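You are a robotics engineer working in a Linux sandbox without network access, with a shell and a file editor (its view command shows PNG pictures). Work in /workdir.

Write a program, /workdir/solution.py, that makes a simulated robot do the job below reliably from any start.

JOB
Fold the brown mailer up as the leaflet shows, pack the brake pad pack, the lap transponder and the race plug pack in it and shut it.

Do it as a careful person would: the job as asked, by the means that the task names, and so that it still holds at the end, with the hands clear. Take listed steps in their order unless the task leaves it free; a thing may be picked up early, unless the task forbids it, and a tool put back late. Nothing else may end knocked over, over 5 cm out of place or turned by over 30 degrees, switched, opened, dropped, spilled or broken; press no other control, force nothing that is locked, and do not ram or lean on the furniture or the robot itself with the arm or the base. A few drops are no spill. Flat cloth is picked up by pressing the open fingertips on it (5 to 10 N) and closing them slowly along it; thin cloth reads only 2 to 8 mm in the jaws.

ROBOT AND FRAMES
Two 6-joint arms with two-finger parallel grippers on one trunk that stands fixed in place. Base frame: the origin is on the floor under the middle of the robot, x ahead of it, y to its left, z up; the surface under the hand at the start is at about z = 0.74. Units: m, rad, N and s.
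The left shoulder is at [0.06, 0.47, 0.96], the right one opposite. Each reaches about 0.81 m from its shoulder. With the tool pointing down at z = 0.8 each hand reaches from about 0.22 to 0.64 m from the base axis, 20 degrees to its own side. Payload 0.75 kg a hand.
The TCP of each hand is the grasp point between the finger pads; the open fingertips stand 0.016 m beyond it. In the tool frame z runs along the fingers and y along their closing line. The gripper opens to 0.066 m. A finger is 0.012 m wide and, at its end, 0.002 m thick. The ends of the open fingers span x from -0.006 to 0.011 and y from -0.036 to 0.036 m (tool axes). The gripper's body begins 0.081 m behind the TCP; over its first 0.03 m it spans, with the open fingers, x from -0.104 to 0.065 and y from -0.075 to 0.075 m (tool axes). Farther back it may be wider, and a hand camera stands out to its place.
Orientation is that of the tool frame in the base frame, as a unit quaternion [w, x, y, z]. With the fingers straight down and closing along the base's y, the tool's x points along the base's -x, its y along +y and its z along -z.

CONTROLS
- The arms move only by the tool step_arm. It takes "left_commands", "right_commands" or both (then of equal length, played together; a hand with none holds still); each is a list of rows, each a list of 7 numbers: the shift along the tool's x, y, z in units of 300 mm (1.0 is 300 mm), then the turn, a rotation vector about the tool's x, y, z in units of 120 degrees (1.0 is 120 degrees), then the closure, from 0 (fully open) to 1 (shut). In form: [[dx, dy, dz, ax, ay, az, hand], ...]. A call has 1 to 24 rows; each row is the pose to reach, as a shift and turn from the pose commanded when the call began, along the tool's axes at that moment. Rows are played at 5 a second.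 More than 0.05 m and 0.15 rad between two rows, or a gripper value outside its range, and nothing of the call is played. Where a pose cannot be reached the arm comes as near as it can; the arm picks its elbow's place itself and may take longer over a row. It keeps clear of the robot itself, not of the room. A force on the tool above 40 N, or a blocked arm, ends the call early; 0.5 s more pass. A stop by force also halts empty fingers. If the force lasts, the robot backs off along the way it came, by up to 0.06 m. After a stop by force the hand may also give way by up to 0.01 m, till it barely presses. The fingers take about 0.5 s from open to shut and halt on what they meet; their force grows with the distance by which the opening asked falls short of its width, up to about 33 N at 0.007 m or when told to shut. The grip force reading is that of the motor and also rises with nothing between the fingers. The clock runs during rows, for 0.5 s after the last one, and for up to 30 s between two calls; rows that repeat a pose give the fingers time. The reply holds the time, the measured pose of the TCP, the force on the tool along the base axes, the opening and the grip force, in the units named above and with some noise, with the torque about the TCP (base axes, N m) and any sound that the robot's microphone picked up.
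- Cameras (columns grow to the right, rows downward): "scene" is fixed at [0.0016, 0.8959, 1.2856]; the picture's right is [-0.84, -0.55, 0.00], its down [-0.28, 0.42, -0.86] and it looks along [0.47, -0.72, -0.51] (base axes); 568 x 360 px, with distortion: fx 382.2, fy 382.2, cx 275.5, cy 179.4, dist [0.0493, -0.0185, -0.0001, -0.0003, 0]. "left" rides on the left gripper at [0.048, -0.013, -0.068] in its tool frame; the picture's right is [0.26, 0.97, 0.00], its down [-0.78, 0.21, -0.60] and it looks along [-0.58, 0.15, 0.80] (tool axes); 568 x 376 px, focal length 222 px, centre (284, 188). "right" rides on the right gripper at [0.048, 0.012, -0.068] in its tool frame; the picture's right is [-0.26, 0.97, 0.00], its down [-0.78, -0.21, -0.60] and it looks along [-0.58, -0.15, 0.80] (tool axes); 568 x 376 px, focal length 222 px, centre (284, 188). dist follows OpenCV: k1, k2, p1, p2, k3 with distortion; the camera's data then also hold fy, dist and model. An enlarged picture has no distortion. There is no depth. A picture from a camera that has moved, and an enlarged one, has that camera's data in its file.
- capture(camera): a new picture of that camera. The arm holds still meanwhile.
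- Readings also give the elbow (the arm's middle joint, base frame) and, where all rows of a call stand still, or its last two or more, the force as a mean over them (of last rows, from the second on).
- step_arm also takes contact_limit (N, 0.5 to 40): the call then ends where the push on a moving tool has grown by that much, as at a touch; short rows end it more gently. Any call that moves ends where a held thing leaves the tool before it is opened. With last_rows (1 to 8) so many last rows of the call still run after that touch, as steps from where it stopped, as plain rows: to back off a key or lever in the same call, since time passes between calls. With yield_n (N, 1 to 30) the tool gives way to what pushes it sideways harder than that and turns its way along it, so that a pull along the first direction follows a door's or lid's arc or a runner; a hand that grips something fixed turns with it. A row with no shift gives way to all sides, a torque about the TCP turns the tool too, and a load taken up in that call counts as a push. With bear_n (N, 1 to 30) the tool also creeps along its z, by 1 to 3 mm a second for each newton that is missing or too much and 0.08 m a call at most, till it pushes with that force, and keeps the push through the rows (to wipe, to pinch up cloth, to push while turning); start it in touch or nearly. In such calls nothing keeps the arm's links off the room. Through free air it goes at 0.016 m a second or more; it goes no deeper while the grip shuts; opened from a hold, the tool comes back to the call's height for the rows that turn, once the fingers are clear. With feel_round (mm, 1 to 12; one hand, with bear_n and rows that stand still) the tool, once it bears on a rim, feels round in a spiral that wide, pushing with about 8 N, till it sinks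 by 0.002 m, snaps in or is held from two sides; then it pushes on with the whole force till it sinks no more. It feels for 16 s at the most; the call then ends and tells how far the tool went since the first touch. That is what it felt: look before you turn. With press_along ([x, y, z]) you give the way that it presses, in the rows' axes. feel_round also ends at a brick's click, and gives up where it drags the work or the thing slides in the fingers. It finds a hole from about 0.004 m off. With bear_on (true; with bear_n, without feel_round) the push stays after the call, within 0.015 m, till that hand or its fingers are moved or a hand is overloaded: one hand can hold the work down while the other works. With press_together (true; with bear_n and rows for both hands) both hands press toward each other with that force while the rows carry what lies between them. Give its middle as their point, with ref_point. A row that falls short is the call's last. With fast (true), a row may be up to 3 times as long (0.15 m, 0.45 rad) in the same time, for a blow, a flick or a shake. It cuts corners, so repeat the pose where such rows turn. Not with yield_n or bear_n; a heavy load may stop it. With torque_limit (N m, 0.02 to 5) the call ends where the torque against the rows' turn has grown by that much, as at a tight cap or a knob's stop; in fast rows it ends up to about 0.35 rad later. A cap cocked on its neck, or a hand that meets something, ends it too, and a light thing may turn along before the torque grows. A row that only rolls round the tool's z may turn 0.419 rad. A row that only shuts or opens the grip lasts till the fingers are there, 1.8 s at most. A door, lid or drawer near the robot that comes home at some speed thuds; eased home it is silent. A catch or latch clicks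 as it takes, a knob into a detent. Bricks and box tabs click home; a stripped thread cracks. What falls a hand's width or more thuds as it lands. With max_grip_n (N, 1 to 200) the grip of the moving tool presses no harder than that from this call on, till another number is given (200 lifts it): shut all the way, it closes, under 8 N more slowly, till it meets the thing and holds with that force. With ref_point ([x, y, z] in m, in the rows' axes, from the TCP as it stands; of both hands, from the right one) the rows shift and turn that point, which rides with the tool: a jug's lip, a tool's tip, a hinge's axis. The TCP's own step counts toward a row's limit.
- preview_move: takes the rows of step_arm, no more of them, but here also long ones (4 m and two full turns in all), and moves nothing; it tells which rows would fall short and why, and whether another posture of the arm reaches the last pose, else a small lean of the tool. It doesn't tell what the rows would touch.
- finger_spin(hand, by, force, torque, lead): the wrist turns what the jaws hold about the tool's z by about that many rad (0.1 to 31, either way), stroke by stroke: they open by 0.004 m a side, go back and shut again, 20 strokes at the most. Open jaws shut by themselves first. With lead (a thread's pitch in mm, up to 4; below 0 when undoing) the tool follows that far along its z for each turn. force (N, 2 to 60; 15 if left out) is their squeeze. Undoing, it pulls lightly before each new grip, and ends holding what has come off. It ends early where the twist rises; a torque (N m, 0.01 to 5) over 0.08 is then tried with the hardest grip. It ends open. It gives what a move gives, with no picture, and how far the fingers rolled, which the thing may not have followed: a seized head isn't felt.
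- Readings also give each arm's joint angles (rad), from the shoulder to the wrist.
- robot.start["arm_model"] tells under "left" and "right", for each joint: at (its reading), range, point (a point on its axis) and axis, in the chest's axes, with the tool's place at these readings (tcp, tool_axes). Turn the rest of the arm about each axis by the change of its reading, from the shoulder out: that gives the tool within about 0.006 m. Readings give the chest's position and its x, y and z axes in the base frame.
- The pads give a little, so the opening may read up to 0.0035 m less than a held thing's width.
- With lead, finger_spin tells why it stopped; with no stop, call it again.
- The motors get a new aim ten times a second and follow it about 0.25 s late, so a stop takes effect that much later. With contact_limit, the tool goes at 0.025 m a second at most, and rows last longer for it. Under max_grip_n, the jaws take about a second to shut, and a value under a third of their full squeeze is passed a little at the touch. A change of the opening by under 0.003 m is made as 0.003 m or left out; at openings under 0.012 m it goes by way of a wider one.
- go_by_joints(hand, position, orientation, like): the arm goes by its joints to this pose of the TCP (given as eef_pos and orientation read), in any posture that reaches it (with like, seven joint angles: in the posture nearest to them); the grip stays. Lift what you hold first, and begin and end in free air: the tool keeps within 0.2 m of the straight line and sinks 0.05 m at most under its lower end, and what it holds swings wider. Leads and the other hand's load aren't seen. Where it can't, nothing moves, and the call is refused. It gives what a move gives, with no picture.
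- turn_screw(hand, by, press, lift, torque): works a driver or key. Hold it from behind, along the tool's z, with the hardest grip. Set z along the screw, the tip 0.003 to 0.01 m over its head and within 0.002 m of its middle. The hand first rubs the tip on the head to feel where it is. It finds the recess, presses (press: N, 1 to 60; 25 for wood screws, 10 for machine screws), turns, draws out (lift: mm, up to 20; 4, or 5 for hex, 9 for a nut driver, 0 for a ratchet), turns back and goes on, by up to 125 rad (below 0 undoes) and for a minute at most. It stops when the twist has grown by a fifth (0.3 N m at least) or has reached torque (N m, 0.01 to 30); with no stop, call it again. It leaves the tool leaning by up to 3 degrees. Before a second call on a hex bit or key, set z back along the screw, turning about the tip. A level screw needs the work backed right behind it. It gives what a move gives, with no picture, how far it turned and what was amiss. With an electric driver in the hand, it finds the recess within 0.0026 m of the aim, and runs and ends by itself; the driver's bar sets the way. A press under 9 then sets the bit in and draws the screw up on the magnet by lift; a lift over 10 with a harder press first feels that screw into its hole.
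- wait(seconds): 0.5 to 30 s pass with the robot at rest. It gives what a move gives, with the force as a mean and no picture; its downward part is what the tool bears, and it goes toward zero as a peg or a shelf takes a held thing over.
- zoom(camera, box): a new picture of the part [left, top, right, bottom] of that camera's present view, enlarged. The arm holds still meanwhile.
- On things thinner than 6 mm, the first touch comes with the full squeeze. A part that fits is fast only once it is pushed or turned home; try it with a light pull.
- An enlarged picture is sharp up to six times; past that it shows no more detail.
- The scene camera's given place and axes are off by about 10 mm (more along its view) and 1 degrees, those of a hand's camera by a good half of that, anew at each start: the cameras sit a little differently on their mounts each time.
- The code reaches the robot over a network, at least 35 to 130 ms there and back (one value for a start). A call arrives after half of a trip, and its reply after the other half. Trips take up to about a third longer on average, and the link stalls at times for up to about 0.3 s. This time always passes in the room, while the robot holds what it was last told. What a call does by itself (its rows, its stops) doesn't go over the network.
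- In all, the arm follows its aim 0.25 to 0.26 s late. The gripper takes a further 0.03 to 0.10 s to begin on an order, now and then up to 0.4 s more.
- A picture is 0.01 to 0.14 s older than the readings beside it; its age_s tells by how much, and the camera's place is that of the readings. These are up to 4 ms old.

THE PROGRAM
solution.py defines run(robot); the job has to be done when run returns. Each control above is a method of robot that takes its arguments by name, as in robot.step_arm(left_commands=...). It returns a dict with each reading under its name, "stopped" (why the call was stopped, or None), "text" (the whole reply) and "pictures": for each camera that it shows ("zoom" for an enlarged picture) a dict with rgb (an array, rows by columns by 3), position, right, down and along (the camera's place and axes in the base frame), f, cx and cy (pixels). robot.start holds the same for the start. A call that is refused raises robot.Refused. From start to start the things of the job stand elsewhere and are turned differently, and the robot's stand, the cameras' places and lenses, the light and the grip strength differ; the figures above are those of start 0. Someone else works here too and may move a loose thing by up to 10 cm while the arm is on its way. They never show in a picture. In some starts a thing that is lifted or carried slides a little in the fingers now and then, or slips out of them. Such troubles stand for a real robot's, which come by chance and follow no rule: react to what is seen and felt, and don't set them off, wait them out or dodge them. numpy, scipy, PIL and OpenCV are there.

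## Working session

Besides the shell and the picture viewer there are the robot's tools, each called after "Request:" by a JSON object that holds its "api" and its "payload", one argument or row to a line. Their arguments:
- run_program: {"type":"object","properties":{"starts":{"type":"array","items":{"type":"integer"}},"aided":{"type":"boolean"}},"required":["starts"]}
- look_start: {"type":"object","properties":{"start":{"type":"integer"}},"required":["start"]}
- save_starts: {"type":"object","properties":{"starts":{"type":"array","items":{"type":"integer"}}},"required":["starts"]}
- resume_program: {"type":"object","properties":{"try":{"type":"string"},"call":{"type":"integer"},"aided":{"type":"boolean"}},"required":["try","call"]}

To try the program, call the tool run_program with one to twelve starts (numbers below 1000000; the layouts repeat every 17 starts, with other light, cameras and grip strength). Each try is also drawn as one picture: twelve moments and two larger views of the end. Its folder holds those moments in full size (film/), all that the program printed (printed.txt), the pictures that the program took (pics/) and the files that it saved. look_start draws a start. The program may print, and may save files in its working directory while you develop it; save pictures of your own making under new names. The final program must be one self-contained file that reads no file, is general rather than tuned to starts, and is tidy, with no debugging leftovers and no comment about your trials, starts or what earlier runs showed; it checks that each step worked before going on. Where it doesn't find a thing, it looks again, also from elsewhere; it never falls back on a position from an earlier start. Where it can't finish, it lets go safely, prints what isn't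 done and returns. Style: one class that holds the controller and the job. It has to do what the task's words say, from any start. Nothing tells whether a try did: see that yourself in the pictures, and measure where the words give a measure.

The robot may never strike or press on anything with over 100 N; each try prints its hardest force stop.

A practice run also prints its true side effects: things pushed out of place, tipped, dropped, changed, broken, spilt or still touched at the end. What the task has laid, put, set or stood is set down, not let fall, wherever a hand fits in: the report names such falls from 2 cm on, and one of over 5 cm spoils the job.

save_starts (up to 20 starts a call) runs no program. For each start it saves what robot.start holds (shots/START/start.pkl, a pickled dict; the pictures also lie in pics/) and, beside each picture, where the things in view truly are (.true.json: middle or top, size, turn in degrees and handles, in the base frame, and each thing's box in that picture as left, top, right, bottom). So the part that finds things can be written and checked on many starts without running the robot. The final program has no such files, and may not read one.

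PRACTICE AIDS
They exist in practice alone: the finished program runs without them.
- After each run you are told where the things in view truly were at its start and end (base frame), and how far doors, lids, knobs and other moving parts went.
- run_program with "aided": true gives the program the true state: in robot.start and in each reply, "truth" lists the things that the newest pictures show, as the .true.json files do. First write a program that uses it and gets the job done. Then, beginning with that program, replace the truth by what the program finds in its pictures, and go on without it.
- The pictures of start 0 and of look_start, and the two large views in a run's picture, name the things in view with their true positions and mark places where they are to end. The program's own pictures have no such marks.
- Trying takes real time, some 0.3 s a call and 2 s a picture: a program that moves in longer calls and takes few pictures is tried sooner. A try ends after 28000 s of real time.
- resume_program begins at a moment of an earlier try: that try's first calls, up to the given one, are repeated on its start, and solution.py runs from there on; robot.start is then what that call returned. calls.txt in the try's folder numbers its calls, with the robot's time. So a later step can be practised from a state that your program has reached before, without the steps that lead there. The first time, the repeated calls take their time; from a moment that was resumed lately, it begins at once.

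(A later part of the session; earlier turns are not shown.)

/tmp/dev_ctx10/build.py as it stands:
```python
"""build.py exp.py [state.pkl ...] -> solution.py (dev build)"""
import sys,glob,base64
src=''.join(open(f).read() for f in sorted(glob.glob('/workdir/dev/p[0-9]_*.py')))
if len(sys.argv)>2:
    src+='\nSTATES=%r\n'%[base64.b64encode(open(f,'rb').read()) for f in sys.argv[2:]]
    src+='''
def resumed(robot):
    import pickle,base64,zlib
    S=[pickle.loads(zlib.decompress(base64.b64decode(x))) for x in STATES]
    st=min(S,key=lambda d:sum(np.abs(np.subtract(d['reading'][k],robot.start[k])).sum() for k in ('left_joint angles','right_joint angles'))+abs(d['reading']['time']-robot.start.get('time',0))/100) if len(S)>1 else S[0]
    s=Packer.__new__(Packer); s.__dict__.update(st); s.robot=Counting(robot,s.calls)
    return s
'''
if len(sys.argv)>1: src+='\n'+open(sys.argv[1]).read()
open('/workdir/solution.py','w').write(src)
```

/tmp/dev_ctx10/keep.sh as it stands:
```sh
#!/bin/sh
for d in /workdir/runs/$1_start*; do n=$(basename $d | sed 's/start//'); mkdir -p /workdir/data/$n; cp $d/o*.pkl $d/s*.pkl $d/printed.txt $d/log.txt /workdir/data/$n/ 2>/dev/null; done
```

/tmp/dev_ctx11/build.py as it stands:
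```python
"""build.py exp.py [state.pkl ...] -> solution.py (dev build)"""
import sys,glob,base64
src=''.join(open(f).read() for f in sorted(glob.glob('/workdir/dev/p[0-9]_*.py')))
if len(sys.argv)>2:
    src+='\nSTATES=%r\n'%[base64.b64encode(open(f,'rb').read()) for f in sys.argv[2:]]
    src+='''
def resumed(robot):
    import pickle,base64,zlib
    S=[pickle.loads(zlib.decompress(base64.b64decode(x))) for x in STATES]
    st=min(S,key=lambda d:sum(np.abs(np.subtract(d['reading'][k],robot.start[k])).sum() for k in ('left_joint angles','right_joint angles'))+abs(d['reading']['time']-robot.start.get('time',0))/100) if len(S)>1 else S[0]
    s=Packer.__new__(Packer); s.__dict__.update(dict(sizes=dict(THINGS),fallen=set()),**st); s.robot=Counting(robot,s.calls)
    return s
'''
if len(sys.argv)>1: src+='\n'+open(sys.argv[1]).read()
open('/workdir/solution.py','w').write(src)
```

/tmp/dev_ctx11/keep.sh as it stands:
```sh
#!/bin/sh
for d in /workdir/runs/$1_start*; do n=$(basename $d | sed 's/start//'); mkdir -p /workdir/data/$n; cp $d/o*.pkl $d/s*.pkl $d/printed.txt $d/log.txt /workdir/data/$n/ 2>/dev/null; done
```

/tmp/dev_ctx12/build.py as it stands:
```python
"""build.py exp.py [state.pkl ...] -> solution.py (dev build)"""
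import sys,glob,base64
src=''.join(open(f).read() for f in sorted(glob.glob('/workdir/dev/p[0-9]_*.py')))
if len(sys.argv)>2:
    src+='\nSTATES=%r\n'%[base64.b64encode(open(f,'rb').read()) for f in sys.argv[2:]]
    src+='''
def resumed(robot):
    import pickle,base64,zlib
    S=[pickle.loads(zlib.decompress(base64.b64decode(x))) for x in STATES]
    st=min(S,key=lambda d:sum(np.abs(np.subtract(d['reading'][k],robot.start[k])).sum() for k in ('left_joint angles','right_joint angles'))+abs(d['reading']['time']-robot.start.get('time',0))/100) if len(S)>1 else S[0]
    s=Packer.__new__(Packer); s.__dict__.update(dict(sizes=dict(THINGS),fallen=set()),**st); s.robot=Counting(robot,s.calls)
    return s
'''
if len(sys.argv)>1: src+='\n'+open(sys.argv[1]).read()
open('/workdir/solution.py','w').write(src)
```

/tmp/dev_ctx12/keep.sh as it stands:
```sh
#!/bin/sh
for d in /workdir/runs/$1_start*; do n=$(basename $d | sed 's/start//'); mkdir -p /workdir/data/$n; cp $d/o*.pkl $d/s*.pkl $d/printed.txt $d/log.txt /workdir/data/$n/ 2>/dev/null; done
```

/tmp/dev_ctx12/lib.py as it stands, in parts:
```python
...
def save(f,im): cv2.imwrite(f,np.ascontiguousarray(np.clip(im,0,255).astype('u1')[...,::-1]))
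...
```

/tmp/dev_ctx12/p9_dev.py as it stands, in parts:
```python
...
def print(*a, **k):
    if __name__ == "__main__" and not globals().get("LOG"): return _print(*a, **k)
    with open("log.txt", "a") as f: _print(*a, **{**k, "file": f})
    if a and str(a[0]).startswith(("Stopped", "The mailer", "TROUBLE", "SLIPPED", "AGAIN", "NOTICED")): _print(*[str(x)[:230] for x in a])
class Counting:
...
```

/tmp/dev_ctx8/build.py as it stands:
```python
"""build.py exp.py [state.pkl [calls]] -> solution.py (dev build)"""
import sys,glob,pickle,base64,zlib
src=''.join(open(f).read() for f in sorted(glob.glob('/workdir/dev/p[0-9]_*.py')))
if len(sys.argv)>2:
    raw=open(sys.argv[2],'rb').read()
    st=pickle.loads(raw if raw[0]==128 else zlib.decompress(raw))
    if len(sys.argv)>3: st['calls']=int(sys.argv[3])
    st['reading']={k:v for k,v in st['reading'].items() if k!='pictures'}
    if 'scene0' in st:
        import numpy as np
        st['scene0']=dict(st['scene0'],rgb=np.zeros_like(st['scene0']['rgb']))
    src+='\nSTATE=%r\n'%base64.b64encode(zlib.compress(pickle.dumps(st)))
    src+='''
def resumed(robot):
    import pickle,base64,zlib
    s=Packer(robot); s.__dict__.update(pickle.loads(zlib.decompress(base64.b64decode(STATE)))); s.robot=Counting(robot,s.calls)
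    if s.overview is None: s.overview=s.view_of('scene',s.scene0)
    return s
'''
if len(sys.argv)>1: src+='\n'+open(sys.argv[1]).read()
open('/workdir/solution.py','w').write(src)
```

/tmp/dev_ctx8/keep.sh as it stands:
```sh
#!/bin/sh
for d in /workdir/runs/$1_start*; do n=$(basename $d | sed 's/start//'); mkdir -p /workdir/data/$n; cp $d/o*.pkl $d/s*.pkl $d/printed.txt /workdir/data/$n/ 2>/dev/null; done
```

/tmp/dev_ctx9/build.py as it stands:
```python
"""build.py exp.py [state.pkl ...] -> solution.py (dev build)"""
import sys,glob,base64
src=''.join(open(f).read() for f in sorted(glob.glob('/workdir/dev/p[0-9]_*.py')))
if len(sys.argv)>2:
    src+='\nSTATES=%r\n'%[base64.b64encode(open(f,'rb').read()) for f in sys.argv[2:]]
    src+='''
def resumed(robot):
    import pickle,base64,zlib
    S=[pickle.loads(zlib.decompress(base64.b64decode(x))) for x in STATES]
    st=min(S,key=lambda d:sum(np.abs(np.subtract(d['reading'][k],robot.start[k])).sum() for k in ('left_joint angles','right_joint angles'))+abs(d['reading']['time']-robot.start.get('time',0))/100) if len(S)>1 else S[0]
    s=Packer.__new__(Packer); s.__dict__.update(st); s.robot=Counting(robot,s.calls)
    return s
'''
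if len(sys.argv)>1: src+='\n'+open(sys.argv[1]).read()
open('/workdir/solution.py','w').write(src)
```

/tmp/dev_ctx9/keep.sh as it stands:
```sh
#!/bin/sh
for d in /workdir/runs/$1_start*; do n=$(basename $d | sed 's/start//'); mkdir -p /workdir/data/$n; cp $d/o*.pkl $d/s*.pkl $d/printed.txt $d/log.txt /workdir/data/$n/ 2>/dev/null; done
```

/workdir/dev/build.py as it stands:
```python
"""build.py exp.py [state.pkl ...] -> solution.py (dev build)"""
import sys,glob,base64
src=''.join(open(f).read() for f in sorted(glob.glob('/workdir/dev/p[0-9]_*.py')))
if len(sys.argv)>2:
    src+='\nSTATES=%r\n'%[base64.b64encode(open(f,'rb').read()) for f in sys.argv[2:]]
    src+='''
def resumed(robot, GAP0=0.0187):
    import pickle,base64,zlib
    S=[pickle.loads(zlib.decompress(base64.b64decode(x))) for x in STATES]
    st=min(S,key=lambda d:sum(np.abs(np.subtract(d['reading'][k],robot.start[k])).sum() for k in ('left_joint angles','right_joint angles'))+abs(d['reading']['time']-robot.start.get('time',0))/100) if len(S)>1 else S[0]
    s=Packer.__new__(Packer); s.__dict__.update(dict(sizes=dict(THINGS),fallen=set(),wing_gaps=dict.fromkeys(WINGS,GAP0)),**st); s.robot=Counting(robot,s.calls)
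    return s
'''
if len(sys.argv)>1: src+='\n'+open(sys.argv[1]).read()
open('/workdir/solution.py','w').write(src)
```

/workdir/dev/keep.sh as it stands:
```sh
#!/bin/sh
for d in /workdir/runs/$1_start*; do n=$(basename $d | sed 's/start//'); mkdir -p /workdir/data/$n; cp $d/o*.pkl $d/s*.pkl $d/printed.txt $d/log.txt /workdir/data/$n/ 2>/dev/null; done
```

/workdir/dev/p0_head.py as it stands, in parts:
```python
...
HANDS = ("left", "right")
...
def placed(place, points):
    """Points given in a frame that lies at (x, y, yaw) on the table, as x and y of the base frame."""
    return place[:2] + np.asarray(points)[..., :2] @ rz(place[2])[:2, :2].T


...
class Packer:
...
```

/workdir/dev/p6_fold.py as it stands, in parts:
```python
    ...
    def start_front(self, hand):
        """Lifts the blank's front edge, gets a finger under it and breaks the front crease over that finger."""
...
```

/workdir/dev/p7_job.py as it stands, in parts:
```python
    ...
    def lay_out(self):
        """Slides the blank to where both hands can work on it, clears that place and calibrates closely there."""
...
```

```bash
cd /workdir && cat dev/p1_arm.py && cat dev/p3_a_observe.py
```

```text
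    # ---------------------------------------------------------------- the arms

    def joints(self, hand):
        """The joint angles as read, sharpened with the finer reading of the TCP."""
        q = np.array(self.reading[hand + "_joint angles"])[[0, 1, 3, 4, 5, 6]] * JOINT_SIGN[hand]
        tcp, _, points, hinges = chain(hand, q)
        jacobian = np.cross(hinges, tcp - points).T
        miss = np.array(self.reading[hand + "_eef_pos"]) - tcp
        return q + jacobian.T @ np.linalg.solve(jacobian @ jacobian.T + 0.02 * np.eye(3), miss)

    def true_tool(self, hand, q, error=None, torque=None):
        """Where the TCP and the tool axes really are when the joints read q."""
        e = self.error[hand] if error is None else error
        bent = q + e[:6]
        bent[[1, 2, 4]] += e[15:18] * (weight_torque(hand, q) if torque is None else torque)[[1, 2, 4]]
        tcp, axes = chain(hand, bent)[:2]
        return tcp + e[6:9], axes

    def tip(self, hand):
        """The place between the fingertips and the tool axes, as they really are."""
        tcp, axes = self.true_tool(hand, self.joints(hand))
        return tcp + axes @ TIP, axes

    def likely_aim(self, hand):
        """The pose that must be commanded for the sagging arm to stand where it does."""
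        q = self.joints(hand)
        return chain(hand, q - self.servo[hand][6:] * weight_torque(hand, q))[:2]

    def joints_for(self, hand, tip, axes, near):
        """The joint readings that put the fingertips at this pose, or None where they cannot."""
        e = self.error[hand]
        q = solve_joints(hand, tip - axes @ TIP - e[6:9], axes, near + e[:6])
        if q is None:
            return None
        q = q - e[:6]
        q[[1, 2, 4]] -= e[15:18] * weight_torque(hand, q)[[1, 2, 4]]
        if np.any((q < JOINT_LOW) | (q > JOINT_HIGH)):
            return None
        return np.r_[q[:5], np.clip(q[5], -ROLL_STOP, ROLL_STOP)]

    def line(self, hand, tip=None, axes=None, gap=None, speed=0.14, push=None, start=None):
        """Rows (tip, axes, closure, push) along a straight line from the last goal or from `start`."""
        p0, r0, c0 = start[:3] if start else (*self.goal[hand], self.closure[hand])
        tip, axes = p0 if tip is None else np.asarray(tip, float), r0 if axes is None else axes
        closure = c0 if gap is None else float(np.clip(1 - gap / FULL_OPEN, 0, 1))
        swing = turn_vector(r0.T @ axes)
        count = int(np.ceil(max(np.linalg.norm(tip - p0) / (speed * 0.2), np.linalg.norm(swing) / 0.11, 1)))
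        return [(p0 + (tip - p0) * s, r0 @ turn(swing * s), closure, push) for s in np.arange(1, count + 1) / count]

    def route(self, hand, stops):
        """Rows through several stops, each a dict of the arguments of `line`."""
        rows = []
        for stop in stops:
            rows += self.line(hand, start=rows[-1] if rows else None, **stop)
        return rows

    def commands(self, hand, rows):
        """The poses to command so that the soft joints follow these rows in spite of friction and sag."""
        band, sag = self.servo[hand][:6], self.servo[hand][6:]
        q, out = self.joints(hand), []
        rest, lead = self.bearing[hand] or (q, np.zeros(6))
        for tip, axes, closure, push in rows:
            q = self.joints_for(hand, tip, axes, q)
            if q is None:
                raise Stuck("the %s arm cannot reach %s" % (hand, np.round(tip, 3)))
            moving = np.abs(q - rest) > 0.0006
            lead = np.where(moving, np.sign(q - rest), lead)
            rest = np.where(moving, q, rest)
            torque = weight_torque(hand, q)
            aim = q + lead * band - sag * torque
            if push is not None:
                tcp, _, points, hinges = chain(hand, q)
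                aim += np.cross(hinges, tcp + axes @ TIP - points) @ push / STIFFNESS
            out.append((*off_platform(*chain(hand, aim)[:2]), closure, q, lead, torque))
        self.bearing[hand] = None if rows[-1][3] is None else (rest, lead)
        return out

    def play(self, free=False, squeeze=None, **paths):
        """Runs the rows of one hand or both. With `free` nothing is touched, and the servo model learns."""
        count = max(len(rows) for rows in paths.values())
        paths = {h: rows + rows[-1:] * (count - len(rows)) for h, rows in paths.items()}
        for _ in range(4):
            plans = {h: self.commands(h, rows) for h, rows in paths.items()}
            steps, origins = self.steps(plans)
            for h, rows in paths.items():
                self.goal[h], self.closure[h], self.push[h] = rows[-1][:2], *rows[-1][2:]
            size = int(np.ceil(len(steps) / np.ceil(len(steps) / 24)))
            for first in range(0, len(steps), size):
                halt = self.send(steps[first:first + size], squeeze)
                if halt:
                    break
            else:
                for h in plans:
                    if free and h not in self.adrift:
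                        self.learn_servo(h, plans[h])
                self.mind_load()
                return
            paths = self.after_halt({h: rows[origins[max(first + halt - 3, 0)]:] for h, rows in paths.items()})
        raise Stuck("a move was stopped again and again")

    def steps(self, plans):
        """Planned poses cut into steps that are short enough for the robot, and the row that each step belongs to."""
        steps, origins, before = [], [], {h: self.aim[h] for h in plans}
        for k, poses in enumerate(zip(*plans.values())):
            now = dict(zip(plans, poses))
            swings = {h: turn_vector(before[h][1].T @ now[h][1]) for h in plans}
            parts = int(np.ceil(max(max(np.linalg.norm(now[h][0] - before[h][0]) / 0.046,
                                        np.linalg.norm(swings[h]) / 0.14, 1) for h in plans)))
            steps += [{h: (before[h][0] + (now[h][0] - before[h][0]) * s, before[h][1] @ turn(swings[h] * s), now[h][2])
                       for h in plans} for s in np.arange(1, parts + 1) / parts]
            origins += [k] * parts
            before = now
        return steps, origins

    def send(self, steps, squeeze=None):
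        """Plays steps in one call; returns the number of the step at which it was stopped, or 0."""
        calls = {} if squeeze is None else {"max_grip_n": float(squeeze)}
        for h in steps[0]:
            tcp, axes = self.aim[h]
            calls[h + "_commands"] = [
                [*map(float, axes.T @ (s[h][0] - tcp) / 0.3), *map(float, turn_vector(axes.T @ s[h][1]) / np.radians(120)),
                 float(s[h][2])] for s in steps]
            self.aim[h] = steps[-1][h][:2]
        self.note(self.robot.step_arm(**calls))
        stopped, short = self.reading["stopped"], "out of reach" in self.reading["text"]
        if not (stopped or short):
            return 0
        self.trouble(self.reading["text"])
        for h in HANDS:
            if h in steps[0] or h + " hand" in (stopped or ""):
                self.aim[h] = self.likely_aim(h)
                self.adrift.add(h)
        if short:
            raise Stuck("an arm fell short of its pose")
        row = re.search(r"row (\d+)", stopped + self.reading["text"])
        return min(int(row[1]), len(steps)) if row else len(steps)

    def after_halt(self, paths):
        """The rows with which to go on after a stop. A hand that pressed too hard starts again with less force."""
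        stopped = self.reading["stopped"] + self.reading["text"]
        lost = "left the tool" in stopped
        self.mind_load()
        count = len(next(iter(paths.values())))
        paths = {h: paths.get(h) or [(*self.goal[h], self.closure[h], self.push[h])] * count for h in HANDS}
        for h in HANDS:
            tip, axes, closure, push = paths[h][0]
            if "(%s hand)" % h in stopped and not lost:
                if push is None or np.linalg.norm(push) < 10:
                    raise Stuck("the %s hand ran into something" % h)
                paths[h] = [(*row[:3], None if row[3] is None else 0.85 * row[3]) for row in paths[h]]
            if h in self.adrift:
                self.jump(h, *self.tip(h))
            paths[h] = [(tip, axes, closure, None if push is None else s * push) for s in (0, 0.25, 0.5, 0.75)] + paths[h]
        return paths

    def note(self, reply):
        self.reading = reply
        self.sounds += str(reply.get("heard", "")).replace(",", " ").split()

    def wait(self, seconds):
        self.note(self.robot.wait(seconds=seconds))

    def learn_servo(self, hand, plan):
        """Fits each joint's dead band and sag to where free moves have come to rest."""
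        q, lead, torque = plan[-1][3:]
        aim = solve_joints(hand, *self.aim[hand], q)
        if aim is None or len(plan) < 3:
            return
        steady = (lead * (q - plan[max(len(plan) - 5, 0)][3]) > 0.012) & (abs(q[4]) > 0.25)
        self.servo_log[hand].append((self.joints(hand) - aim, lead, torque, steady))
        miss, lead, torque, steady = (np.array(column) for column in zip(*self.servo_log[hand]))
        for j, noise in ((0, 0.002), (1, 0.0015), (2, 0.002), (4, 0.0035)):
            rows = np.c_[-lead[:, j], torque[:, j]][steady[:, j]] / noise
            prior = np.diag([1 / (0.25 * DEAD_BAND[j]), 1 / (0.3 * SAG[j] + 1e-9)])
            wanted = np.r_[miss[steady[:, j], j] / noise, prior @ [DEAD_BAND[j], SAG[j]]]
            self.servo[hand][[j, 6 + j]] = np.linalg.lstsq(np.vstack([rows, prior]), wanted, rcond=None)[0]

    def move(self, hand, tip=None, axes=None, gap=None, speed=0.14, push=None, free=False):
        self.play(free=free, **{hand: self.line(hand, tip, axes, gap, speed, push)})

    def follow(self, hand, *stops, **options):
        self.play(**options, **{hand: self.route(hand, stops)})

    def settle(self, hand, within=0.0008, tries=3):
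        """Works the fingertips onto their goal in free air."""
        tip, axes = self.goal[hand]
        for _ in range(tries):
            if np.linalg.norm(self.tip(hand)[0] - tip) < within:
                break
            self.play(**{hand: [(tip, axes, self.closure[hand], None)] * 2})

    def grip(self, hand, gap, squeeze=None, rows=3):
        closure = float(np.clip(1 - gap / FULL_OPEN, 0, 1))
        self.closure[hand] = closure
        self.send([{hand: (*self.aim[hand], closure)}] * rows, squeeze)

    def jump(self, hand, tip, axes, near=None):
        """Goes to a pose by the joints, after which the commanded pose is known exactly."""
        q = self.joints_for(hand, np.asarray(tip, float), axes, self.joints(hand) if near is None else near)
        if q is None:
            raise Stuck("the %s arm cannot reach %s" % (hand, np.round(tip, 3)))
        tcp, aimed = chain(hand, q - self.servo[hand][6:] * weight_torque(hand, q))[:2]
        x, y, z, w = map(float, Rotation.from_matrix(aimed).as_quat())
        self.note(self.robot.go_by_joints(hand=hand, position=list(map(float, tcp)), orientation=[w, x, y, z],
                                          like=list(map(float, np.insert(q * JOINT_SIGN[hand], 2, 0)))))
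        self.aim[hand], self.goal[hand], self.bearing[hand] = (tcp, aimed), (np.asarray(tip, float), axes), None
        self.push[hand] = None
        self.adrift.discard(hand)
        if self.reading["stopped"]:
            self.trouble(self.reading["text"])
            self.aim[hand], self.goal[hand] = self.likely_aim(hand), self.tip(hand)
            self.adrift.add(hand)
        self.mind_load()
        if self.reading["stopped"] and "left the tool" not in self.reading["text"]:
            raise Stuck("the %s hand ran into something" % hand)

    def mind_load(self):
        if self.carried and ("left the tool" in self.reading["text"] or not self.holds(*self.carried)):
            raise Slipped()

    # ---------------------------------------------------------------- seeing how far the mailer is folded

    def evidence(self, view, views):
        """Adds maps to a view: where the robot hides the mailer, where card and background are, and edges by direction."""
        hands = [other for other in views if other["camera"] in HANDS]
        hidden = np.uint8(self.finger_mask(view, 0.002, hands))
        for hand in hands:
            if hand["camera"] != view["camera"]:
                tcp, tool = hand["tool"]
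                for part in np.split(BODY + TIP, [8, 12, 16]):
                    paint(hidden, view, tcp + np.vstack([part, part * [0.2, 0.5, 0] - 0.11 * UP]) @ tool.T)
                joints = [*chain(hand["camera"], hand["q"])[2][1:4], tcp - 0.13 * tool[:, 2]]
                for a, b in zip(joints, joints[1:]):
                    paint(hidden, view, np.vstack([p + 0.055 * s * np.eye(3) for p in np.linspace(a, b, 9) for s in (-1, 1)]))
        image, free = view["image"], hidden == 0
        card, table = self.colours(image)
        bright = ~card & (image.min(-1) > 110)
        tone = np.log(image + 20) @ np.float32([[1, 1.5], [0, 0], [0, -1.5]])
        dy, dx = np.gradient(cv2.GaussianBlur(tone, (0, 0), 0.8), axis=(0, 1))
        near = cv2.dilate(np.uint8(card), np.ones((7, 7), np.uint8)) * free
        ways = np.float32(np.arange(8) * np.pi / 8)
        slopes = np.array([np.linalg.norm(dx * np.cos(a) + dy * np.sin(a), axis=-1) for a in ways])
        edges = np.clip(slopes / 0.03 - 0.4, 0, 1) * (slopes > 0.88 * slopes.max(0)) * near
        region = np.float32(card * 1.0 - (table | bright)) * free
        view.update(hidden=~free, tone=tone, card=np.float32(card),
                    region=cv2.resize(region, None, fx=0.5, fy=0.5, interpolation=cv2.INTER_AREA),
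                    edges=np.array([cv2.GaussianBlur(cv2.dilate(e, np.ones((4, 4), np.uint8)), (0, 0), 1.5) for e in edges]))

    def state(self):
        return np.r_[self.place, list(self.angles.values())]

    def folded(self, state):
        """Each panel's origin and axes, and the points and directions of all edges, for a place and crease angles."""
        origin, axes = self.frame(state[:3])
        shifts, turns = map(np.array, zip(*panel_frames(dict(zip(PANELS, state[3:])), self.base).values()))
        shifts, turns = origin + shifts @ axes.T / 1000, axes @ turns
        points, out, owner, _ = card_edges()
        points, along = np.einsum("nij,knj->kni", turns[owner], [points, out[:, [1, 0, 2]] * [-1, 1, 0]])
        return shifts, turns, shifts[owner] + points, along

    def in_sight(self, view, state, model):
        """The edge points that a camera sees: their numbers, their pixels and the pixel steps of a millimetre along them."""
        shifts, turns, points, along = model
        flat, out, owner, crease = card_edges()
        eyes = np.einsum("kji,kj->ki", turns, view["at"] - shifts)
        ray = eyes[owner] - flat
        face = ray[:, 2] * (flat[:, 2] - CARD / 2000) > 0
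        pixels, depth = project(view, points)
        seen = np.flatnonzero(np.where(crease > 0, face & (np.abs(state[3 + crease]) > 30), face | ((ray * out).sum(1) > 0))
                              & (depth > 0.03) & np.all((pixels > 3) & (pixels < np.array(view["card"].shape[::-1]) - 3), 1))
        seen = seen[~view["hidden"][tuple(pixels[seen, ::-1].astype(int).T)]]
        rays = (points[seen] - view["at"]) @ turns
        share = (CARD / 2000 - eyes[:, 2:]) / (rays[..., 2] + 1e-12)
        panel = np.arange(len(PANELS))[:, None]
        behind = (share > 0) & (share < 1) & (panel != owner[seen]) & (panel_at(eyes[:, None] + share[..., None] * rays) == panel)
        seen = seen[~behind.any(0)]
        return seen, pixels[seen], project(view, points[seen] + 0.001 * along[seen])[0] - pixels[seen]

    def outline(self, view, model):
        """The mailer's silhouette at half the picture's size."""
        owner = card_edges()[2]
        pixels, depth = project(view, model[2])
        mask, pixels = np.zeros(view["region"].shape, np.uint8), np.int32(np.clip(pixels, -4000, 4000) * 2 - 2)
        for panel in np.unique(owner[depth > 0.012]):
            cv2.fillConvexPoly(mask, cv2.convexHull(pixels[(owner == panel) & (depth > 0.012)]), 1, shift=2)
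        return mask

    def agreement(self, views, state):
        """How well the mailer in this state explains the card colour and the edges in the pictures."""
        model, total = self.folded(state), 0.0
        for view in views:
            _, pixels, steps = self.in_sight(view, state, model)
            way = np.round(np.arctan2(-steps[:, 0], steps[:, 1]) * 8 / np.pi).astype(int) % 8
            support = view["edges"][(way, *pixels[:, ::-1].astype(int).T)]
            total += 12 * (support - 0.35) @ np.minimum(np.hypot(*steps.T), 2)
            total += (view["region"] * self.outline(view, model)).sum()
        return total

    def refine(self, views, state, expected, spread):
        """Fits the state to the nearest edges; returns it and the share of the edges that were found."""
        size = len(state)
        prior = np.diag(np.r_[spread, [0.0007] * 3 * len(views)] ** -2.0)
        x, mean = (np.r_[s, np.zeros(3 * len(views))] for s in (state, expected))
        for reach in (0.005, 0.004, 0.003, 0.002, 0.002):
            model = self.folded(x[:size])
            moved = [self.folded(x[:size] + step)[2] for step in 1e-3 * np.diag(spread)]
            normal, gradient, found = prior.copy(), prior @ (x - mean), []
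            for k, view in enumerate(views):
                free = np.r_[:size, size + 3 * k:size + 3 * k + 3]
                view = dict(view, at=view["at"] + x[free[-3:]])
                seen, pixels, steps = self.in_sight(view, x, model)
                across, scale = unit(steps[:, ::-1] * [1, -1] + 1e-12), view["f"] / project(view, model[2][seen])[1]
                offsets = np.arange(-24, 24.1, 0.5)
                line = pixels[:, None] + offsets[:, None] * across[:, None]
                tone = np.mean([sample(view["tone"], line + s * steps[:, None]) for s in (-2, 0, 2)], 0)
                card = sample(view["card"], line)
                strength = np.linalg.norm(tone[:, 8:-4] - tone[:, 4:-8], axis=-1) * (card[:, :-12] + card[:, 12:] > 0.5)
                width = np.clip(reach * scale, 2, 20)
                nearness = np.exp(-0.3 * (offsets[6:-6] / width[:, None]) ** 2)
                shift, strength = self.peaks(np.sqrt(strength) * nearness, offsets[6:-6], width)
                points = np.array([m[seen] for m in moved] + [model[2][seen] - 1e-5 * e for e in np.eye(3)])
                slope = ((project(view, points)[0] - pixels) * across).sum(-1).T / np.r_[1e-3 * spread, [1e-5] * 3]
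                noise = 0.5 + 0.0005 * scale
                weight = np.clip(strength / 0.2 - 1, 0, 1) / (1 + (2.5 * shift / width) ** 2) / (5 * noise ** 2)
                normal[np.ix_(free, free)] += slope.T @ (slope * weight[:, None])
                gradient[free] -= slope.T @ (shift * weight)
                found += list(strength > 0.22)
            x = x - np.linalg.solve(normal, gradient)
        return x[:size], np.sum(found) / max(len(found), 60)

    def fit_mailer(self, views, creases, far=False):
        """Searches round the expected state, widely in these creases, for the state that the pictures show."""
        expected = self.state()
        wide = [3 + list(PANELS).index(name) for name in creases]
        spread = np.r_[0.02, 0.02, 0.15, [0.2 if name in self.locked else 5 for name in PANELS]]
        spread[wide] = 25
        searches = [(k, step * spread[k], 5) for step in ((1.2, 0.6, 0.3, 0.15) if far else (0.15,)) for k in range(3)]
        searches += [(k, 4, 20) for k in wide] + [(k, 0.08 * spread[k], 3) for k in range(3)] + [(k, 1.5, 3) for k in wide]
        state = expected.copy()
        for k, step, count in searches:
            trials = state + np.outer(np.arange(-count, count + 1) * step, np.eye(len(state))[k])
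            state = max((t for t in trials if k < 3 or -40 < t[k] < 170),
                        key=lambda t: self.agreement(views, t) - 40 * abs(t[k] - expected[k]) / spread[k])
        return self.refine(views, state, expected, spread)

    def observe(self, *creases):
        """Finds where the mailer lies and how its creases stand; the named ones may be far from what is expected."""
        for half in (0.17, 0.3, 0.22):
            pixel, depth = project(self.posed(self.overview), self.at(0, 20, 70))
            size = np.array([1.58, 1]) * half * self.overview["f"] / depth
            box = np.clip([pixel - size, pixel + size], 0, self.overview["image"].shape[1::-1])
            views = [self.look(hand) for hand in HANDS] + [self.look("scene", box.ravel())]
            for view in views:
                self.evidence(view, views)
            state, found = max((self.fit_mailer(views, creases, far) for far in (False, True)),
                               key=lambda fit: self.agreement(views, fit[0]))
            self.report(creases, views, state, found)
            if found > 0.6:
                self.place, self.angles = state[:3], dict(zip(PANELS, state[3:]))
                return views
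            creases = [name for name in list(PANELS)[1:] if name not in self.locked]
        raise Stuck("the mailer does not look as it should")
```

```bash
cd /workdir && cat > dev/g1.py <<'EOF'
VERBOSE = True
def run(robot):
    s = Packer(Counting(robot))
    try:
        s.lay_out()
        print("rim", s.table_rim.round(3).tolist())
        print("err", {h: s.error[h].round(4) for h in HANDS})
        hand = "right" if placed(s.place, [0, 0.2])[1] > -0.015 else "left"
        s.start_front(hand)
    except Stuck as e:
        print("Stopped", e)
EOF
python3 dev/build.py dev/g1.py
```

```text
(no output)
```

Request:
{"api": "run_program", "payload": {
  "starts": [700017],
  "aided": true
}}

```text
start 700017: the program ran to its end; ended at 131 s after 103 calls; force stops 0; side effects: none; picture: runs/086_start700017/film.png
truly, at the start (base frame, m): brown mailer middle [0.371, -0.079, 0.741], turned -109.0 degrees; brake pad pack middle [0.504, 0.258, 0.748], turned -168.0 degrees; brown mailer inside top [0.374, -0.08, 0.743], turned -109.0 degrees; lap transponder middle [0.604, -0.308, 0.749], turned -151.0 degrees; race plug pack middle [0.42, -0.351, 0.751], turned 123.0 degrees; brown mailer left front ear middle [0.329, 0.051, 0.741], turned to -0.0 degrees (shut 90.0, open 0.0); brown mailer left outer wall middle [0.409, 0.033, 0.741], turned to -0.0 degrees (shut 90.0, open 0.0); brown mailer left wall top middle [0.42, 0.064, 0.741], turned to 0.0 degrees (shut 90.0, open 0.0); brown mailer front wall middle [0.292, -0.051, 0.741], turned to 0.0 degrees (shut 90.0, open 0.0); brown mailer left inner wall middle [0.431, 0.094, 0.741], turned to 0.0 degrees (shut 90.0, open 0.0); brown mailer left back ear middle [0.484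, -0.003, 0.741], turned to 0.0 degrees (shut 90.0, open 0.0); brown mailer right lid wing middle [0.495, -0.226, 0.741], turned to 0.0 degrees (shut 90.0, open 0.0); brown mailer back wall middle [0.45, -0.106, 0.741], turned to -0.0 degrees (shut 90.0, open 0.0); brown mailer right back ear middle [0.412, -0.208, 0.741], turned to 0.0 degrees (shut 90.0, open 0.0); brown mailer right inner wall middle [0.31, -0.252, 0.741], turned to 0.0 degrees (shut 90.0, open 0.0); brown mailer right wall top middle [0.321, -0.221, 0.741], turned to 0.0 degrees (shut 90.0, open 0.0)
truly, at the end (base frame, m): brown mailer middle [0.39, -0.009, 0.741], turned -89.0 degrees; brake pad pack middle [0.515, 0.296, 0.748], turned -168.0 degrees; brown mailer inside top [0.394, -0.009, 0.743], turned -89.0 degrees; race plug pack middle [0.42, -0.351, 0.751], turned 123.0 degrees; brown mailer front wall middle [0.312, -0.009, 0.759], turned to 36.9 degrees (shut 90.0, open 0.0); brown mailer left outer wall middle [0.389, 0.109, 0.742], turned to 0.7 degrees (shut 90.0, open 0.0); brown mailer back wall middle [0.472, -0.008, 0.749], turned to 15.4 degrees (shut 90.0, open 0.0); brown mailer right front ear middle [0.314, -0.118, 0.758], turned to 0.0 degrees (shut 90.0, open 0.0); brown mailer left back ear middle [0.47, 0.101, 0.749], turned to 0.0 degrees (shut 90.0, open 0.0); brown mailer left front ear middle [0.312, 0.099, 0.758], turned to 0.0 degrees (shut 90.0, open 0.0); brown mailer left wall top middle [0.388, 0.142, 0.742], turned to -0.1 degrees (shut 90.0, open 0.0); brown mailer right outer wall middle [0.391, -0.127, 0.742], turned to 0.5 degrees (shut 90.0, open 0.0); brown mailer left inner wall middle [0.388, 0.174, 0.743], turned to 0.1 degrees (shut 90.0, open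 0.0); brown mailer lid middle [0.551, -0.007, 0.771], turned to 0.2 degrees (shut 90.0, open 0.0); brown mailer right wall top middle [0.391, -0.16, 0.742], turned to -0.0 degrees (shut 90.0, open 0.0); brown mailer left lid wing middle [0.551, 0.091, 0.771], turned to 0.1 degrees (shut 90.0, open 0.0)
truly, parts that move: brown mailer left front ear turns from 90 (shut) to 0 (open) degrees: -0 at the start, -0 to -0 on the way, 0 at the end; brown mailer left outer wall turns from 90 (shut) to 0 (open) degrees: -0 at the start, -0 to 3.3 on the way, 0.7 at the end; brown mailer left wall top turns from 90 (shut) to 0 (open) degrees: 0 at the start, -0.1 to 0 on the way, -0.1 at the end; brown mailer front wall turns from 90 (shut) to 0 (open) degrees: 0 at the start, 0 to 67.1 on the way, 36.9 at the end; brown mailer left inner wall turns from 90 (shut) to 0 (open) degrees: 0 at the start, 0 to 0.1 on the way, 0.1 at the end; brown mailer left back ear turns from 90 (shut) to 0 (open) degrees: 0 at the start, 0 to 0 on the way, 0 at the end; brown mailer right lid wing turns from 90 (shut) to 0 (open) degrees: 0 at the start, 0 to 0.1 on the way, 0.1 at the end; brown mailer back wall turns from 90 (shut) to 0 (open) degrees: -0 at the start, -0 to 37.9 on the way, 15.4 at the end
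```

```bash
cd /workdir && sh dev/keep.sh 086; cat data/086_700017/log.txt | cut -c1-400; ls runs/085_start700017 runs/085_start700017/film; ls runs/085_start700017/pics | grep png | tail -22; sed -n 68,90p runs/086_start700017/calls.txt
```

```text
survey 0.87 46/0.15 45/0.15 47/0.13 68/0.11 111/0.23 132/0.09 147/0.22 135/0.15 217/0.27 197/0.15 252/0.13 55/0.13 51/0.18
   locate brake pad pack 0.94 [0.5   0.264 0.214] 
   locate lap transponder 0.83 [ 0.605 -0.3    0.651] 
   locate race plug pack 0.95 [ 0.423 -0.345  2.16 ] 
pick brake pad pack left 0.86 [0.001 0.    0.003]
   lifted #26 l [-362.6   14.5   22.6]/[-0.8 -1.6 -4.9] g49.5 F[ 0.  6. -8.]
aside brake pad pack [0.51  0.3   0.217]
   locate brake pad pack 0.85 [0.51  0.302 0.229] 
slid ['left', 'right'] 17 17 [ 0.004  -0.0074 -0.0533]
slid ['left', 'right'] 4 4 [ 0.0004 -0.0012 -0.0136]
survey 0.93 198/0.23 204/0.12 209/0.37 219/0.09 191/0.37 182/0.20 217/0.34 208/0.14 219/0.41 205/0.25 161/0.29 134/0.19 268/0.12 55/0.14 51/0.14
place [ 0.01   -0.0013 -0.0131] {'brake': array([0.51 , 0.302, 0.229]), 'lap t': array([ 0.605, -0.3  ,  0.651]), 'race ': array([ 0.423, -0.345,  2.16 ])}
[ready t=78 #71]  | M [5. 1. 2.] -0.3 t0 | l [-152.  -18.  139.]/[0. 0. 0.] r [149. -14. 139.]/[0. 0. 0.]
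rim [[0.8640000224113464, 0.7120000123977661], [0.9559999704360962, 0.7080000042915344], [0.9559999704360962, -0.7200000286102295], [0.2720000147819519, -0.7200000286102295], [0.2680000066757202, -0.7160000205039978], [0.2639999985694885, -0.515999972820282], [0.25999999046325684, 0.29600000381469727], [0.25999999046325684, 0.7080000042915344], [0.2639999985694885, 0.7120000123977661]]
err {'left': array([ 0.0007, -0.0059,  0.0088,  0.028 , -0.001 ,  0.0032, -0.0018, -0.0001,  0.0007,  0.0088,  0.0009, -0.0033, -0.0047,  0.0094, -0.0079,  0.0011,  0.0004,  0.0008]), 'right': array([-0.0062, -0.0085,  0.0039,  0.051 , -0.0135, -0.0147,  0.0014,  0.0012, -0.0008, -0.0049,  0.0058,  0.0009,  0.0012, -0.0005, -0.0005,  0.0005,  0.0005,  0.0007])}
[obs t=88 #76] q0.85 moved [0. 0. 0.] back=0 | l [ 5. 92.  5.]/[ 1.6  0.5 -1.2] r [  9. -79.  61.]/[-0.6 -0.7  1.4]
[raised t=105 #85] back=37.9 front=5.4 LO=3.3 RO=3.1 | M [ 6. 13. 35.] -0.3 t38 | l [ 6. 92.  5.]/[ 2.2  0.6 -0.8] r [  1. -33. 105.]/[ 0.6 -1.3 -4.6]
[obs t=108 #90] q0.98 moved [ 1. -1.  0.] back=15 | l [ 6. 93.  5.]/[ 1.9  0.7 -1.2] r [ -1. -78.  45.]/[-1.7  0.4 -2.8]
[under t=115 #94] LO=1.2 RO=1.2 | M [ 6.  3. 17.] -0.6 t16 | l [-27.  20.  30.]/[3.5 3.3 5.4] r [ 21. -70.  47.]/[-0.8  0.6  0.8]
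[obs t=118 #98] q0.93 moved [ 3. -1.  1.] front=39 | l [-28.  17.   6.]/[ 2.2 -0.3 -0.1] r [ 21. -64.  43.]/[-0.8 -3.  -0.1]
[72 t=127 #101] front=67.1 | M [6. 0. 1.] 0.1 t0 | l [-28.  15.   6.]/[2.7 0.  0.1] r [ 18. -43.  54.]/[-4.1 -4.3 -1.5]
runs/085_start700017:
calls.txt
film
film.png
pics
printed.txt
solution.py

runs/085_start700017/film:
00_0s.png
01_16s.png
02_28s.png
03_41s.png
04_53s.png
05_68s.png
06_79s.png
07_100s.png
08_118s.png
09_141s.png
10_158s.png
11_181s.png
072_left.png
073_right.png
076_left.png
077_right.png
079_left.png
080_right.png
081_scene.png
085_left.png
086_right.png
087_zoom.png
099_left.png
100_right.png
101_zoom.png
115_left.png
116_right.png
117_zoom.png
132_left.png
133_right.png
134_zoom.png
147_left.png
148_right.png
149_zoom.png
68 78.2 s capture
69 78.2 s capture
70 78.3 s capture
71 80.9 s capture
72 85.0 s step_arm
73 87.6 s step_arm
74 87.7 s capture
75 87.8 s capture
76 87.8 s zoom
77 90.5 s step_arm
78 91.5 s step_arm
79 92.5 s step_arm
80 93.5 s step_arm
81 95.3 s step_arm
82 96.9 s step_arm
83 101.7 s step_arm
84 105.3 s wait
85 105.4 s capture
86 107.4 s step_arm
87 108.4 s step_arm
88 108.5 s capture
89 108.6 s capture
90 108.7 s zoom
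```

```bash
cd /workdir && cat > solution.py <<'EOF'
import numpy as np
def run(robot):
    s = robot.start
    print({k: s[k] for k in s if k.startswith(("left_", "right_"))})
    for c in ("right", "left", "scene"):
        r = robot.capture(camera=c)
        if c == "scene":
            for t in r["truth"]:
                if t["name"] in ("brown mailer", "brown mailer front wall"): print(t)
    robot.zoom(camera="scene", box=[225, 215, 325, 278])
    robot.zoom(camera="right", box=[120, 80, 450, 298])
    robot.zoom(camera="left", box=[284, 80, 568, 268])
EOF
```

```text
(no output)
```

Request:
{"api": "resume_program", "payload": {
  "try": "085_start700017",
  "call": 79,
  "aided": true
}}

```text
start 700017: the program ran to its end; ended at 95 s after 6 calls; force stops 0; side effects: post box back is still touched; picture: runs/087_start700017/film.png
truly, at the start (base frame, m): brown mailer middle [0.371, -0.079, 0.741], turned -109.0 degrees; brake pad pack middle [0.504, 0.258, 0.748], turned -168.0 degrees; brown mailer inside top [0.374, -0.08, 0.743], turned -109.0 degrees; lap transponder middle [0.604, -0.308, 0.749], turned -151.0 degrees; race plug pack middle [0.42, -0.351, 0.751], turned 123.0 degrees; brown mailer left front ear middle [0.329, 0.051, 0.741], turned to -0.0 degrees (shut 90.0, open 0.0); brown mailer left outer wall middle [0.409, 0.033, 0.741], turned to -0.0 degrees (shut 90.0, open 0.0); brown mailer left wall top middle [0.42, 0.064, 0.741], turned to 0.0 degrees (shut 90.0, open 0.0); brown mailer front wall middle [0.292, -0.051, 0.741], turned to 0.0 degrees (shut 90.0, open 0.0); brown mailer left inner wall middle [0.431, 0.094, 0.741], turned to 0.0 degrees (shut 90.0, open 0.0); brown mailer left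 back ear middle [0.484, -0.003, 0.741], turned to 0.0 degrees (shut 90.0, open 0.0); brown mailer right lid wing middle [0.495, -0.226, 0.741], turned to 0.0 degrees (shut 90.0, open 0.0); brown mailer back wall middle [0.45, -0.106, 0.741], turned to -0.0 degrees (shut 90.0, open 0.0); brown mailer right back ear middle [0.412, -0.208, 0.741], turned to 0.0 degrees (shut 90.0, open 0.0); brown mailer right inner wall middle [0.31, -0.252, 0.741], turned to 0.0 degrees (shut 90.0, open 0.0); brown mailer right wall top middle [0.321, -0.221, 0.741], turned to 0.0 degrees (shut 90.0, open 0.0)
truly, at the end (base frame, m): brown mailer middle [0.391, -0.005, 0.742], turned -91.0 degrees; brake pad pack middle [0.515, 0.296, 0.748], turned -168.0 degrees; brown mailer inside top [0.395, -0.005, 0.743], turned -91.0 degrees; lap transponder middle [0.604, -0.308, 0.749], turned -151.0 degrees; race plug pack middle [0.42, -0.351, 0.751], turned 123.0 degrees; brown mailer back wall middle [0.475, -0.006, 0.741], turned to -0.0 degrees (shut 90.0, open 0.0); brown mailer front wall middle [0.308, -0.004, 0.742], turned to 0.0 degrees (shut 90.0, open 0.0); brown mailer lid middle [0.556, -0.008, 0.741], turned to 0.0 degrees (shut 90.0, open 0.0); brown mailer right front ear middle [0.307, -0.113, 0.742], turned to 0.0 degrees (shut 90.0, open 0.0); brown mailer left back ear middle [0.475, 0.102, 0.742], turned to 0.0 degrees (shut 90.0, open 0.0); brown mailer right outer wall middle [0.389, -0.123, 0.742], turned to 0.0 degrees (shut 90.0, open 0.0); brown mailer right back ear middle [0.471, -0.115, 0.742], turned to 0.0 degrees (shut 90.0, open 0.0); brown mailer left lid wing middle [0.558, 0.091, 0.742], turned to 0.0 degrees (shut 90.0, open 0.0); brown mailer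 right lid wing middle [0.555, -0.106, 0.742], turned to 0.0 degrees (shut 90.0, open 0.0); brown mailer left front ear middle [0.31, 0.105, 0.742], turned to 0.0 degrees (shut 90.0, open 0.0); brown mailer left outer wall middle [0.393, 0.113, 0.742], turned to 0.0 degrees (shut 90.0, open 0.0)
truly, parts that move: brown mailer left front ear turns from 90 (shut) to 0 (open) degrees: -0 at the start, -0 to -0 on the way, 0 at the end; brown mailer left outer wall turns from 90 (shut) to 0 (open) degrees: -0 at the start, -0 to -0 on the way, 0 at the end; brown mailer left wall top turns from 90 (shut) to 0 (open) degrees: 0 at the start, -0.1 to 0 on the way, -0.1 at the end; brown mailer front wall turns from 90 (shut) to 0 (open) degrees: 0 at the start, 0 to 0 on the way, 0 at the end; brown mailer left inner wall turns from 90 (shut) to 0 (open) degrees: 0 at the start, 0 to 0.1 on the way, 0.1 at the end; brown mailer left back ear turns from 90 (shut) to 0 (open) degrees: 0 at the start, 0 to 0 on the way, 0 at the end; brown mailer right lid wing turns from 90 (shut) to 0 (open) degrees: 0 at the start, 0 to 0 on the way, 0 at the end; brown mailer back wall turns from 90 (shut) to 0 (open) degrees: -0 at the start, -0 to -0 on the way, -0 at the end
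{'left_eef_pos': [0.4855, -0.0038, 0.7668], 'left_orientation': [0.244, 0.659, 0.668, -0.245], 'left_force': [1.0, 7.0, 26.1], 'left_ft_torque': [-0.07, -0.11, 0.13], 'left_gripper_width': 0.0296, 'left_finger_force': 0.1, 'left_joint angles': [0.681, 1.016, 0.0, 1.075, 0.833, 0.747, -1.421], 'left_elbow': [0.283, 0.29, 1.0681], 'right_eef_pos': [0.3558, -0.0187, 0.7674], 'right_orientation': [0.052, -0.691, 0.717, -0.076], 'right_force': [-5.7, -9.3, 2.7], 'right_ft_torque': [0.03, 0.09, 0.0], 'right_gripper_width': 0.0659, 'right_finger_force': 0.1, 'right_joint angles': [1.056, 0.859, 0.0, 1.223, -0.208, 1.012, -0.375], 'right_elbow': [0.191, -0.2381, 1.1109]}
{'name': 'brown mailer', 'centre': [0.391, -0.005, 0.742], 'size': [0.176, 0.108, 0.003], 'yaw': -91.0, 'tilt': 0, 'foot_top_z': [0.74, 0.743]}
{'name': 'brown mailer front wall', 'centre': [0.308, -0.004, 0.742], 'moves': 'turns', 'axis': [0.01, 1.0, 0.0], 'pivot': [0.337, -0.004, 0.742], 'now': 0.0, 'shut_open': [90.0, 0.0]}
```

```bash
cd /workdir && ls runs/087_start700017/pics | grep png; python3 - <<'EOF'
import glob
from PIL import Image
f=sorted(glob.glob('/workdir/runs/087_start700017/pics/*.png'))[-6:]
im=Image.new('RGB',(568*3,376*2))
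for k,x in enumerate(f): im.paste(Image.open(x).resize((568,376)),(k%3*568,k//3*376))
im.save('/tmp/a.png')
EOF
grep -n "TIP\b\|STIFFNESS\|^HOLD\|^ASTRAY\|^CARD\|^PLATFORM\|^BENCH\|DEAD_BAND =\|^SAG" dev/p0_head.py; grep -n "def off_platform" -A14 dev/p0_head.py; grep -n "raise_edge" dev/p*.py
```

```text
095_right.png
096_left.png
097_scene.png
098_zoom.png
099_zoom.png
100_zoom.png
24:HOLD = 25.0
25:ASTRAY = 0.013
29:BENCH = np.array([0.375, 0.0, -np.pi / 2])
31:PLATFORM = 0.185, 0.845
72:STIFFNESS = np.array([77.0, 300, 340, 65, 150, 20])
73:DEAD_BAND = np.array([0.0022, 0.0117, 0.0068, 0.0015, 0.004, 0.0015])
74:SAG = np.array([0, 0.0026, 0.0026, 0.01, 0.008, 0])
75:TIP = np.array([0.003, 0, 0.016])
79:                 for x in xs for y in (-half, half) for z in zs]) / 1000 - TIP
90:CARD = 2.8
201:    depths = np.add(PLATFORM, 0.003) - (tcp + (BODY + TIP) @ axes.T)[:, ::2]
199:def off_platform(tcp, axes):
200-    """The nearest pose at which the hand's body keeps out of the robot's own platform."""
201-    depths = np.add(PLATFORM, 0.003) - (tcp + (BODY + TIP) @ axes.T)[:, ::2]
202-    ahead, up = depths[(depths > 0).all(1)].max(0, initial=0)
203-    return tcp + ([ahead, 0, 0] if ahead < up else [0, 0, up]), axes
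204-
205-
206-def panel_frames(angles, base="floor"):
207-    """For each panel the shift and turn from its place on the flat blank to its folded place, with `base` lying flat."""
208-    frames = {"floor": (np.zeros(3), np.eye(3))}
209-    for name, (parent, point, axis, _) in PANELS.items():
210-        if parent:
211-            shift, axes = frames[parent]
212-            hinge, fold = np.array([*point, CARD / 2]), turn(np.array([*axis, 0]) * np.radians(angles[name]))
213-            frames[name] = (shift + axes @ (hinge - fold @ hinge), axes @ fold)
dev/p4_moves.py:117:    def raise_edge(self, hand, panel, edge, way, axes, crease, angle, rest, force):
dev/p6_fold.py:15:            self.raise_edge(hand, "front", (0, -103.7), (0, 1), lifter, "back", angle, 15, force)
dev/p6_fold.py:181:            self.raise_edge(hand, inner, (210.5, -8), (-1, 0), self.tool(hand, 15, 0, 90), inner, angle, 12, force)
```

View /tmp/a.png

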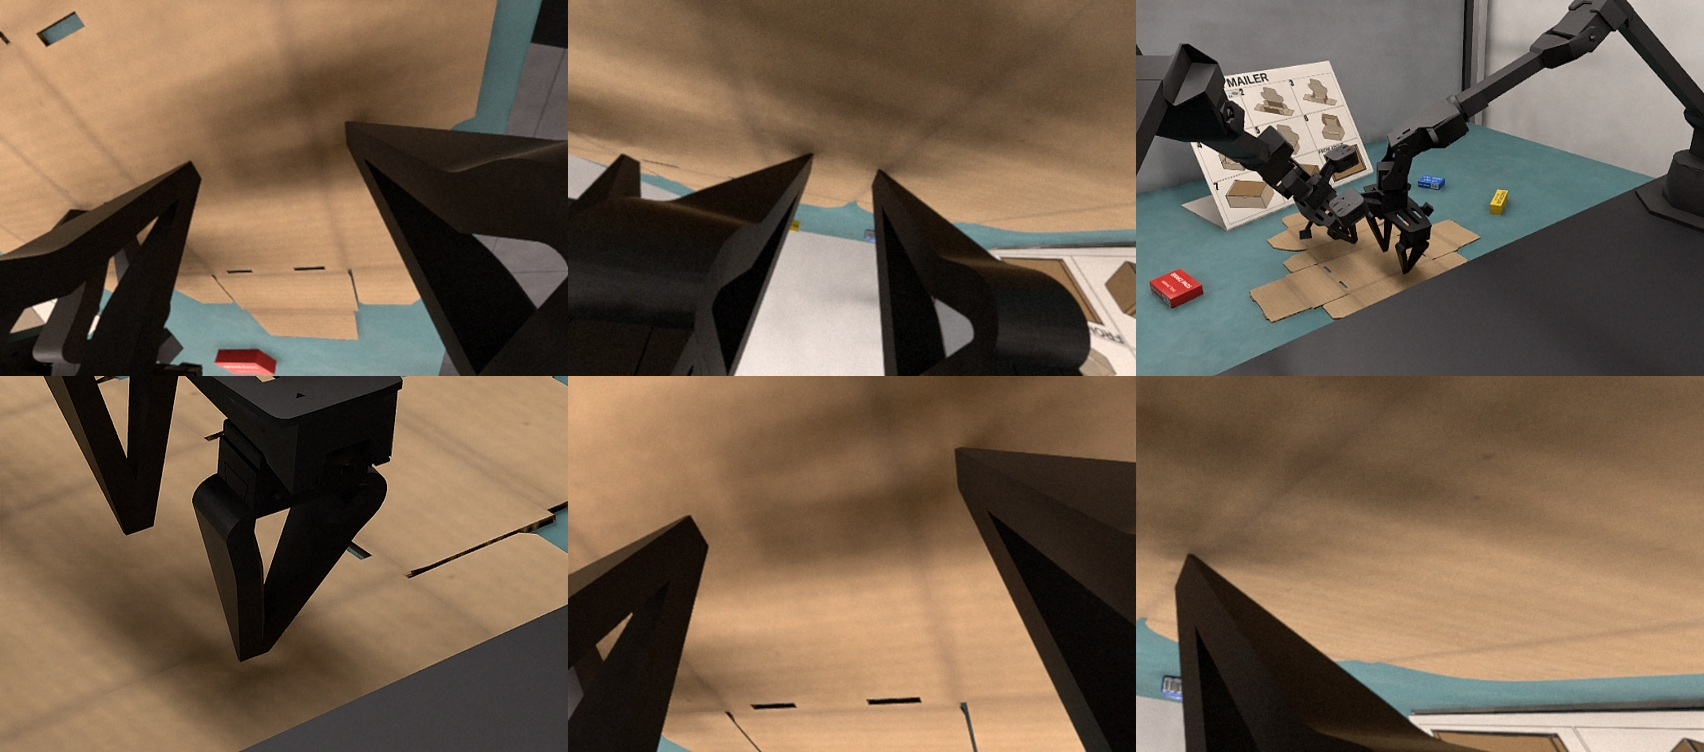

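```bash
cd /workdir && cat > solution.py <<'EOF'
import numpy as np
def run(robot):
    s = robot.start
    print({k: s[k] for k in s if k.startswith(("right_",))})
    r = robot.capture(camera="right")
    robot.zoom(camera="scene", box=[235, 170, 395, 270])
    robot.zoom(camera="right", box=[280, 70, 430, 169])
EOF
```

```text
(no output)
```

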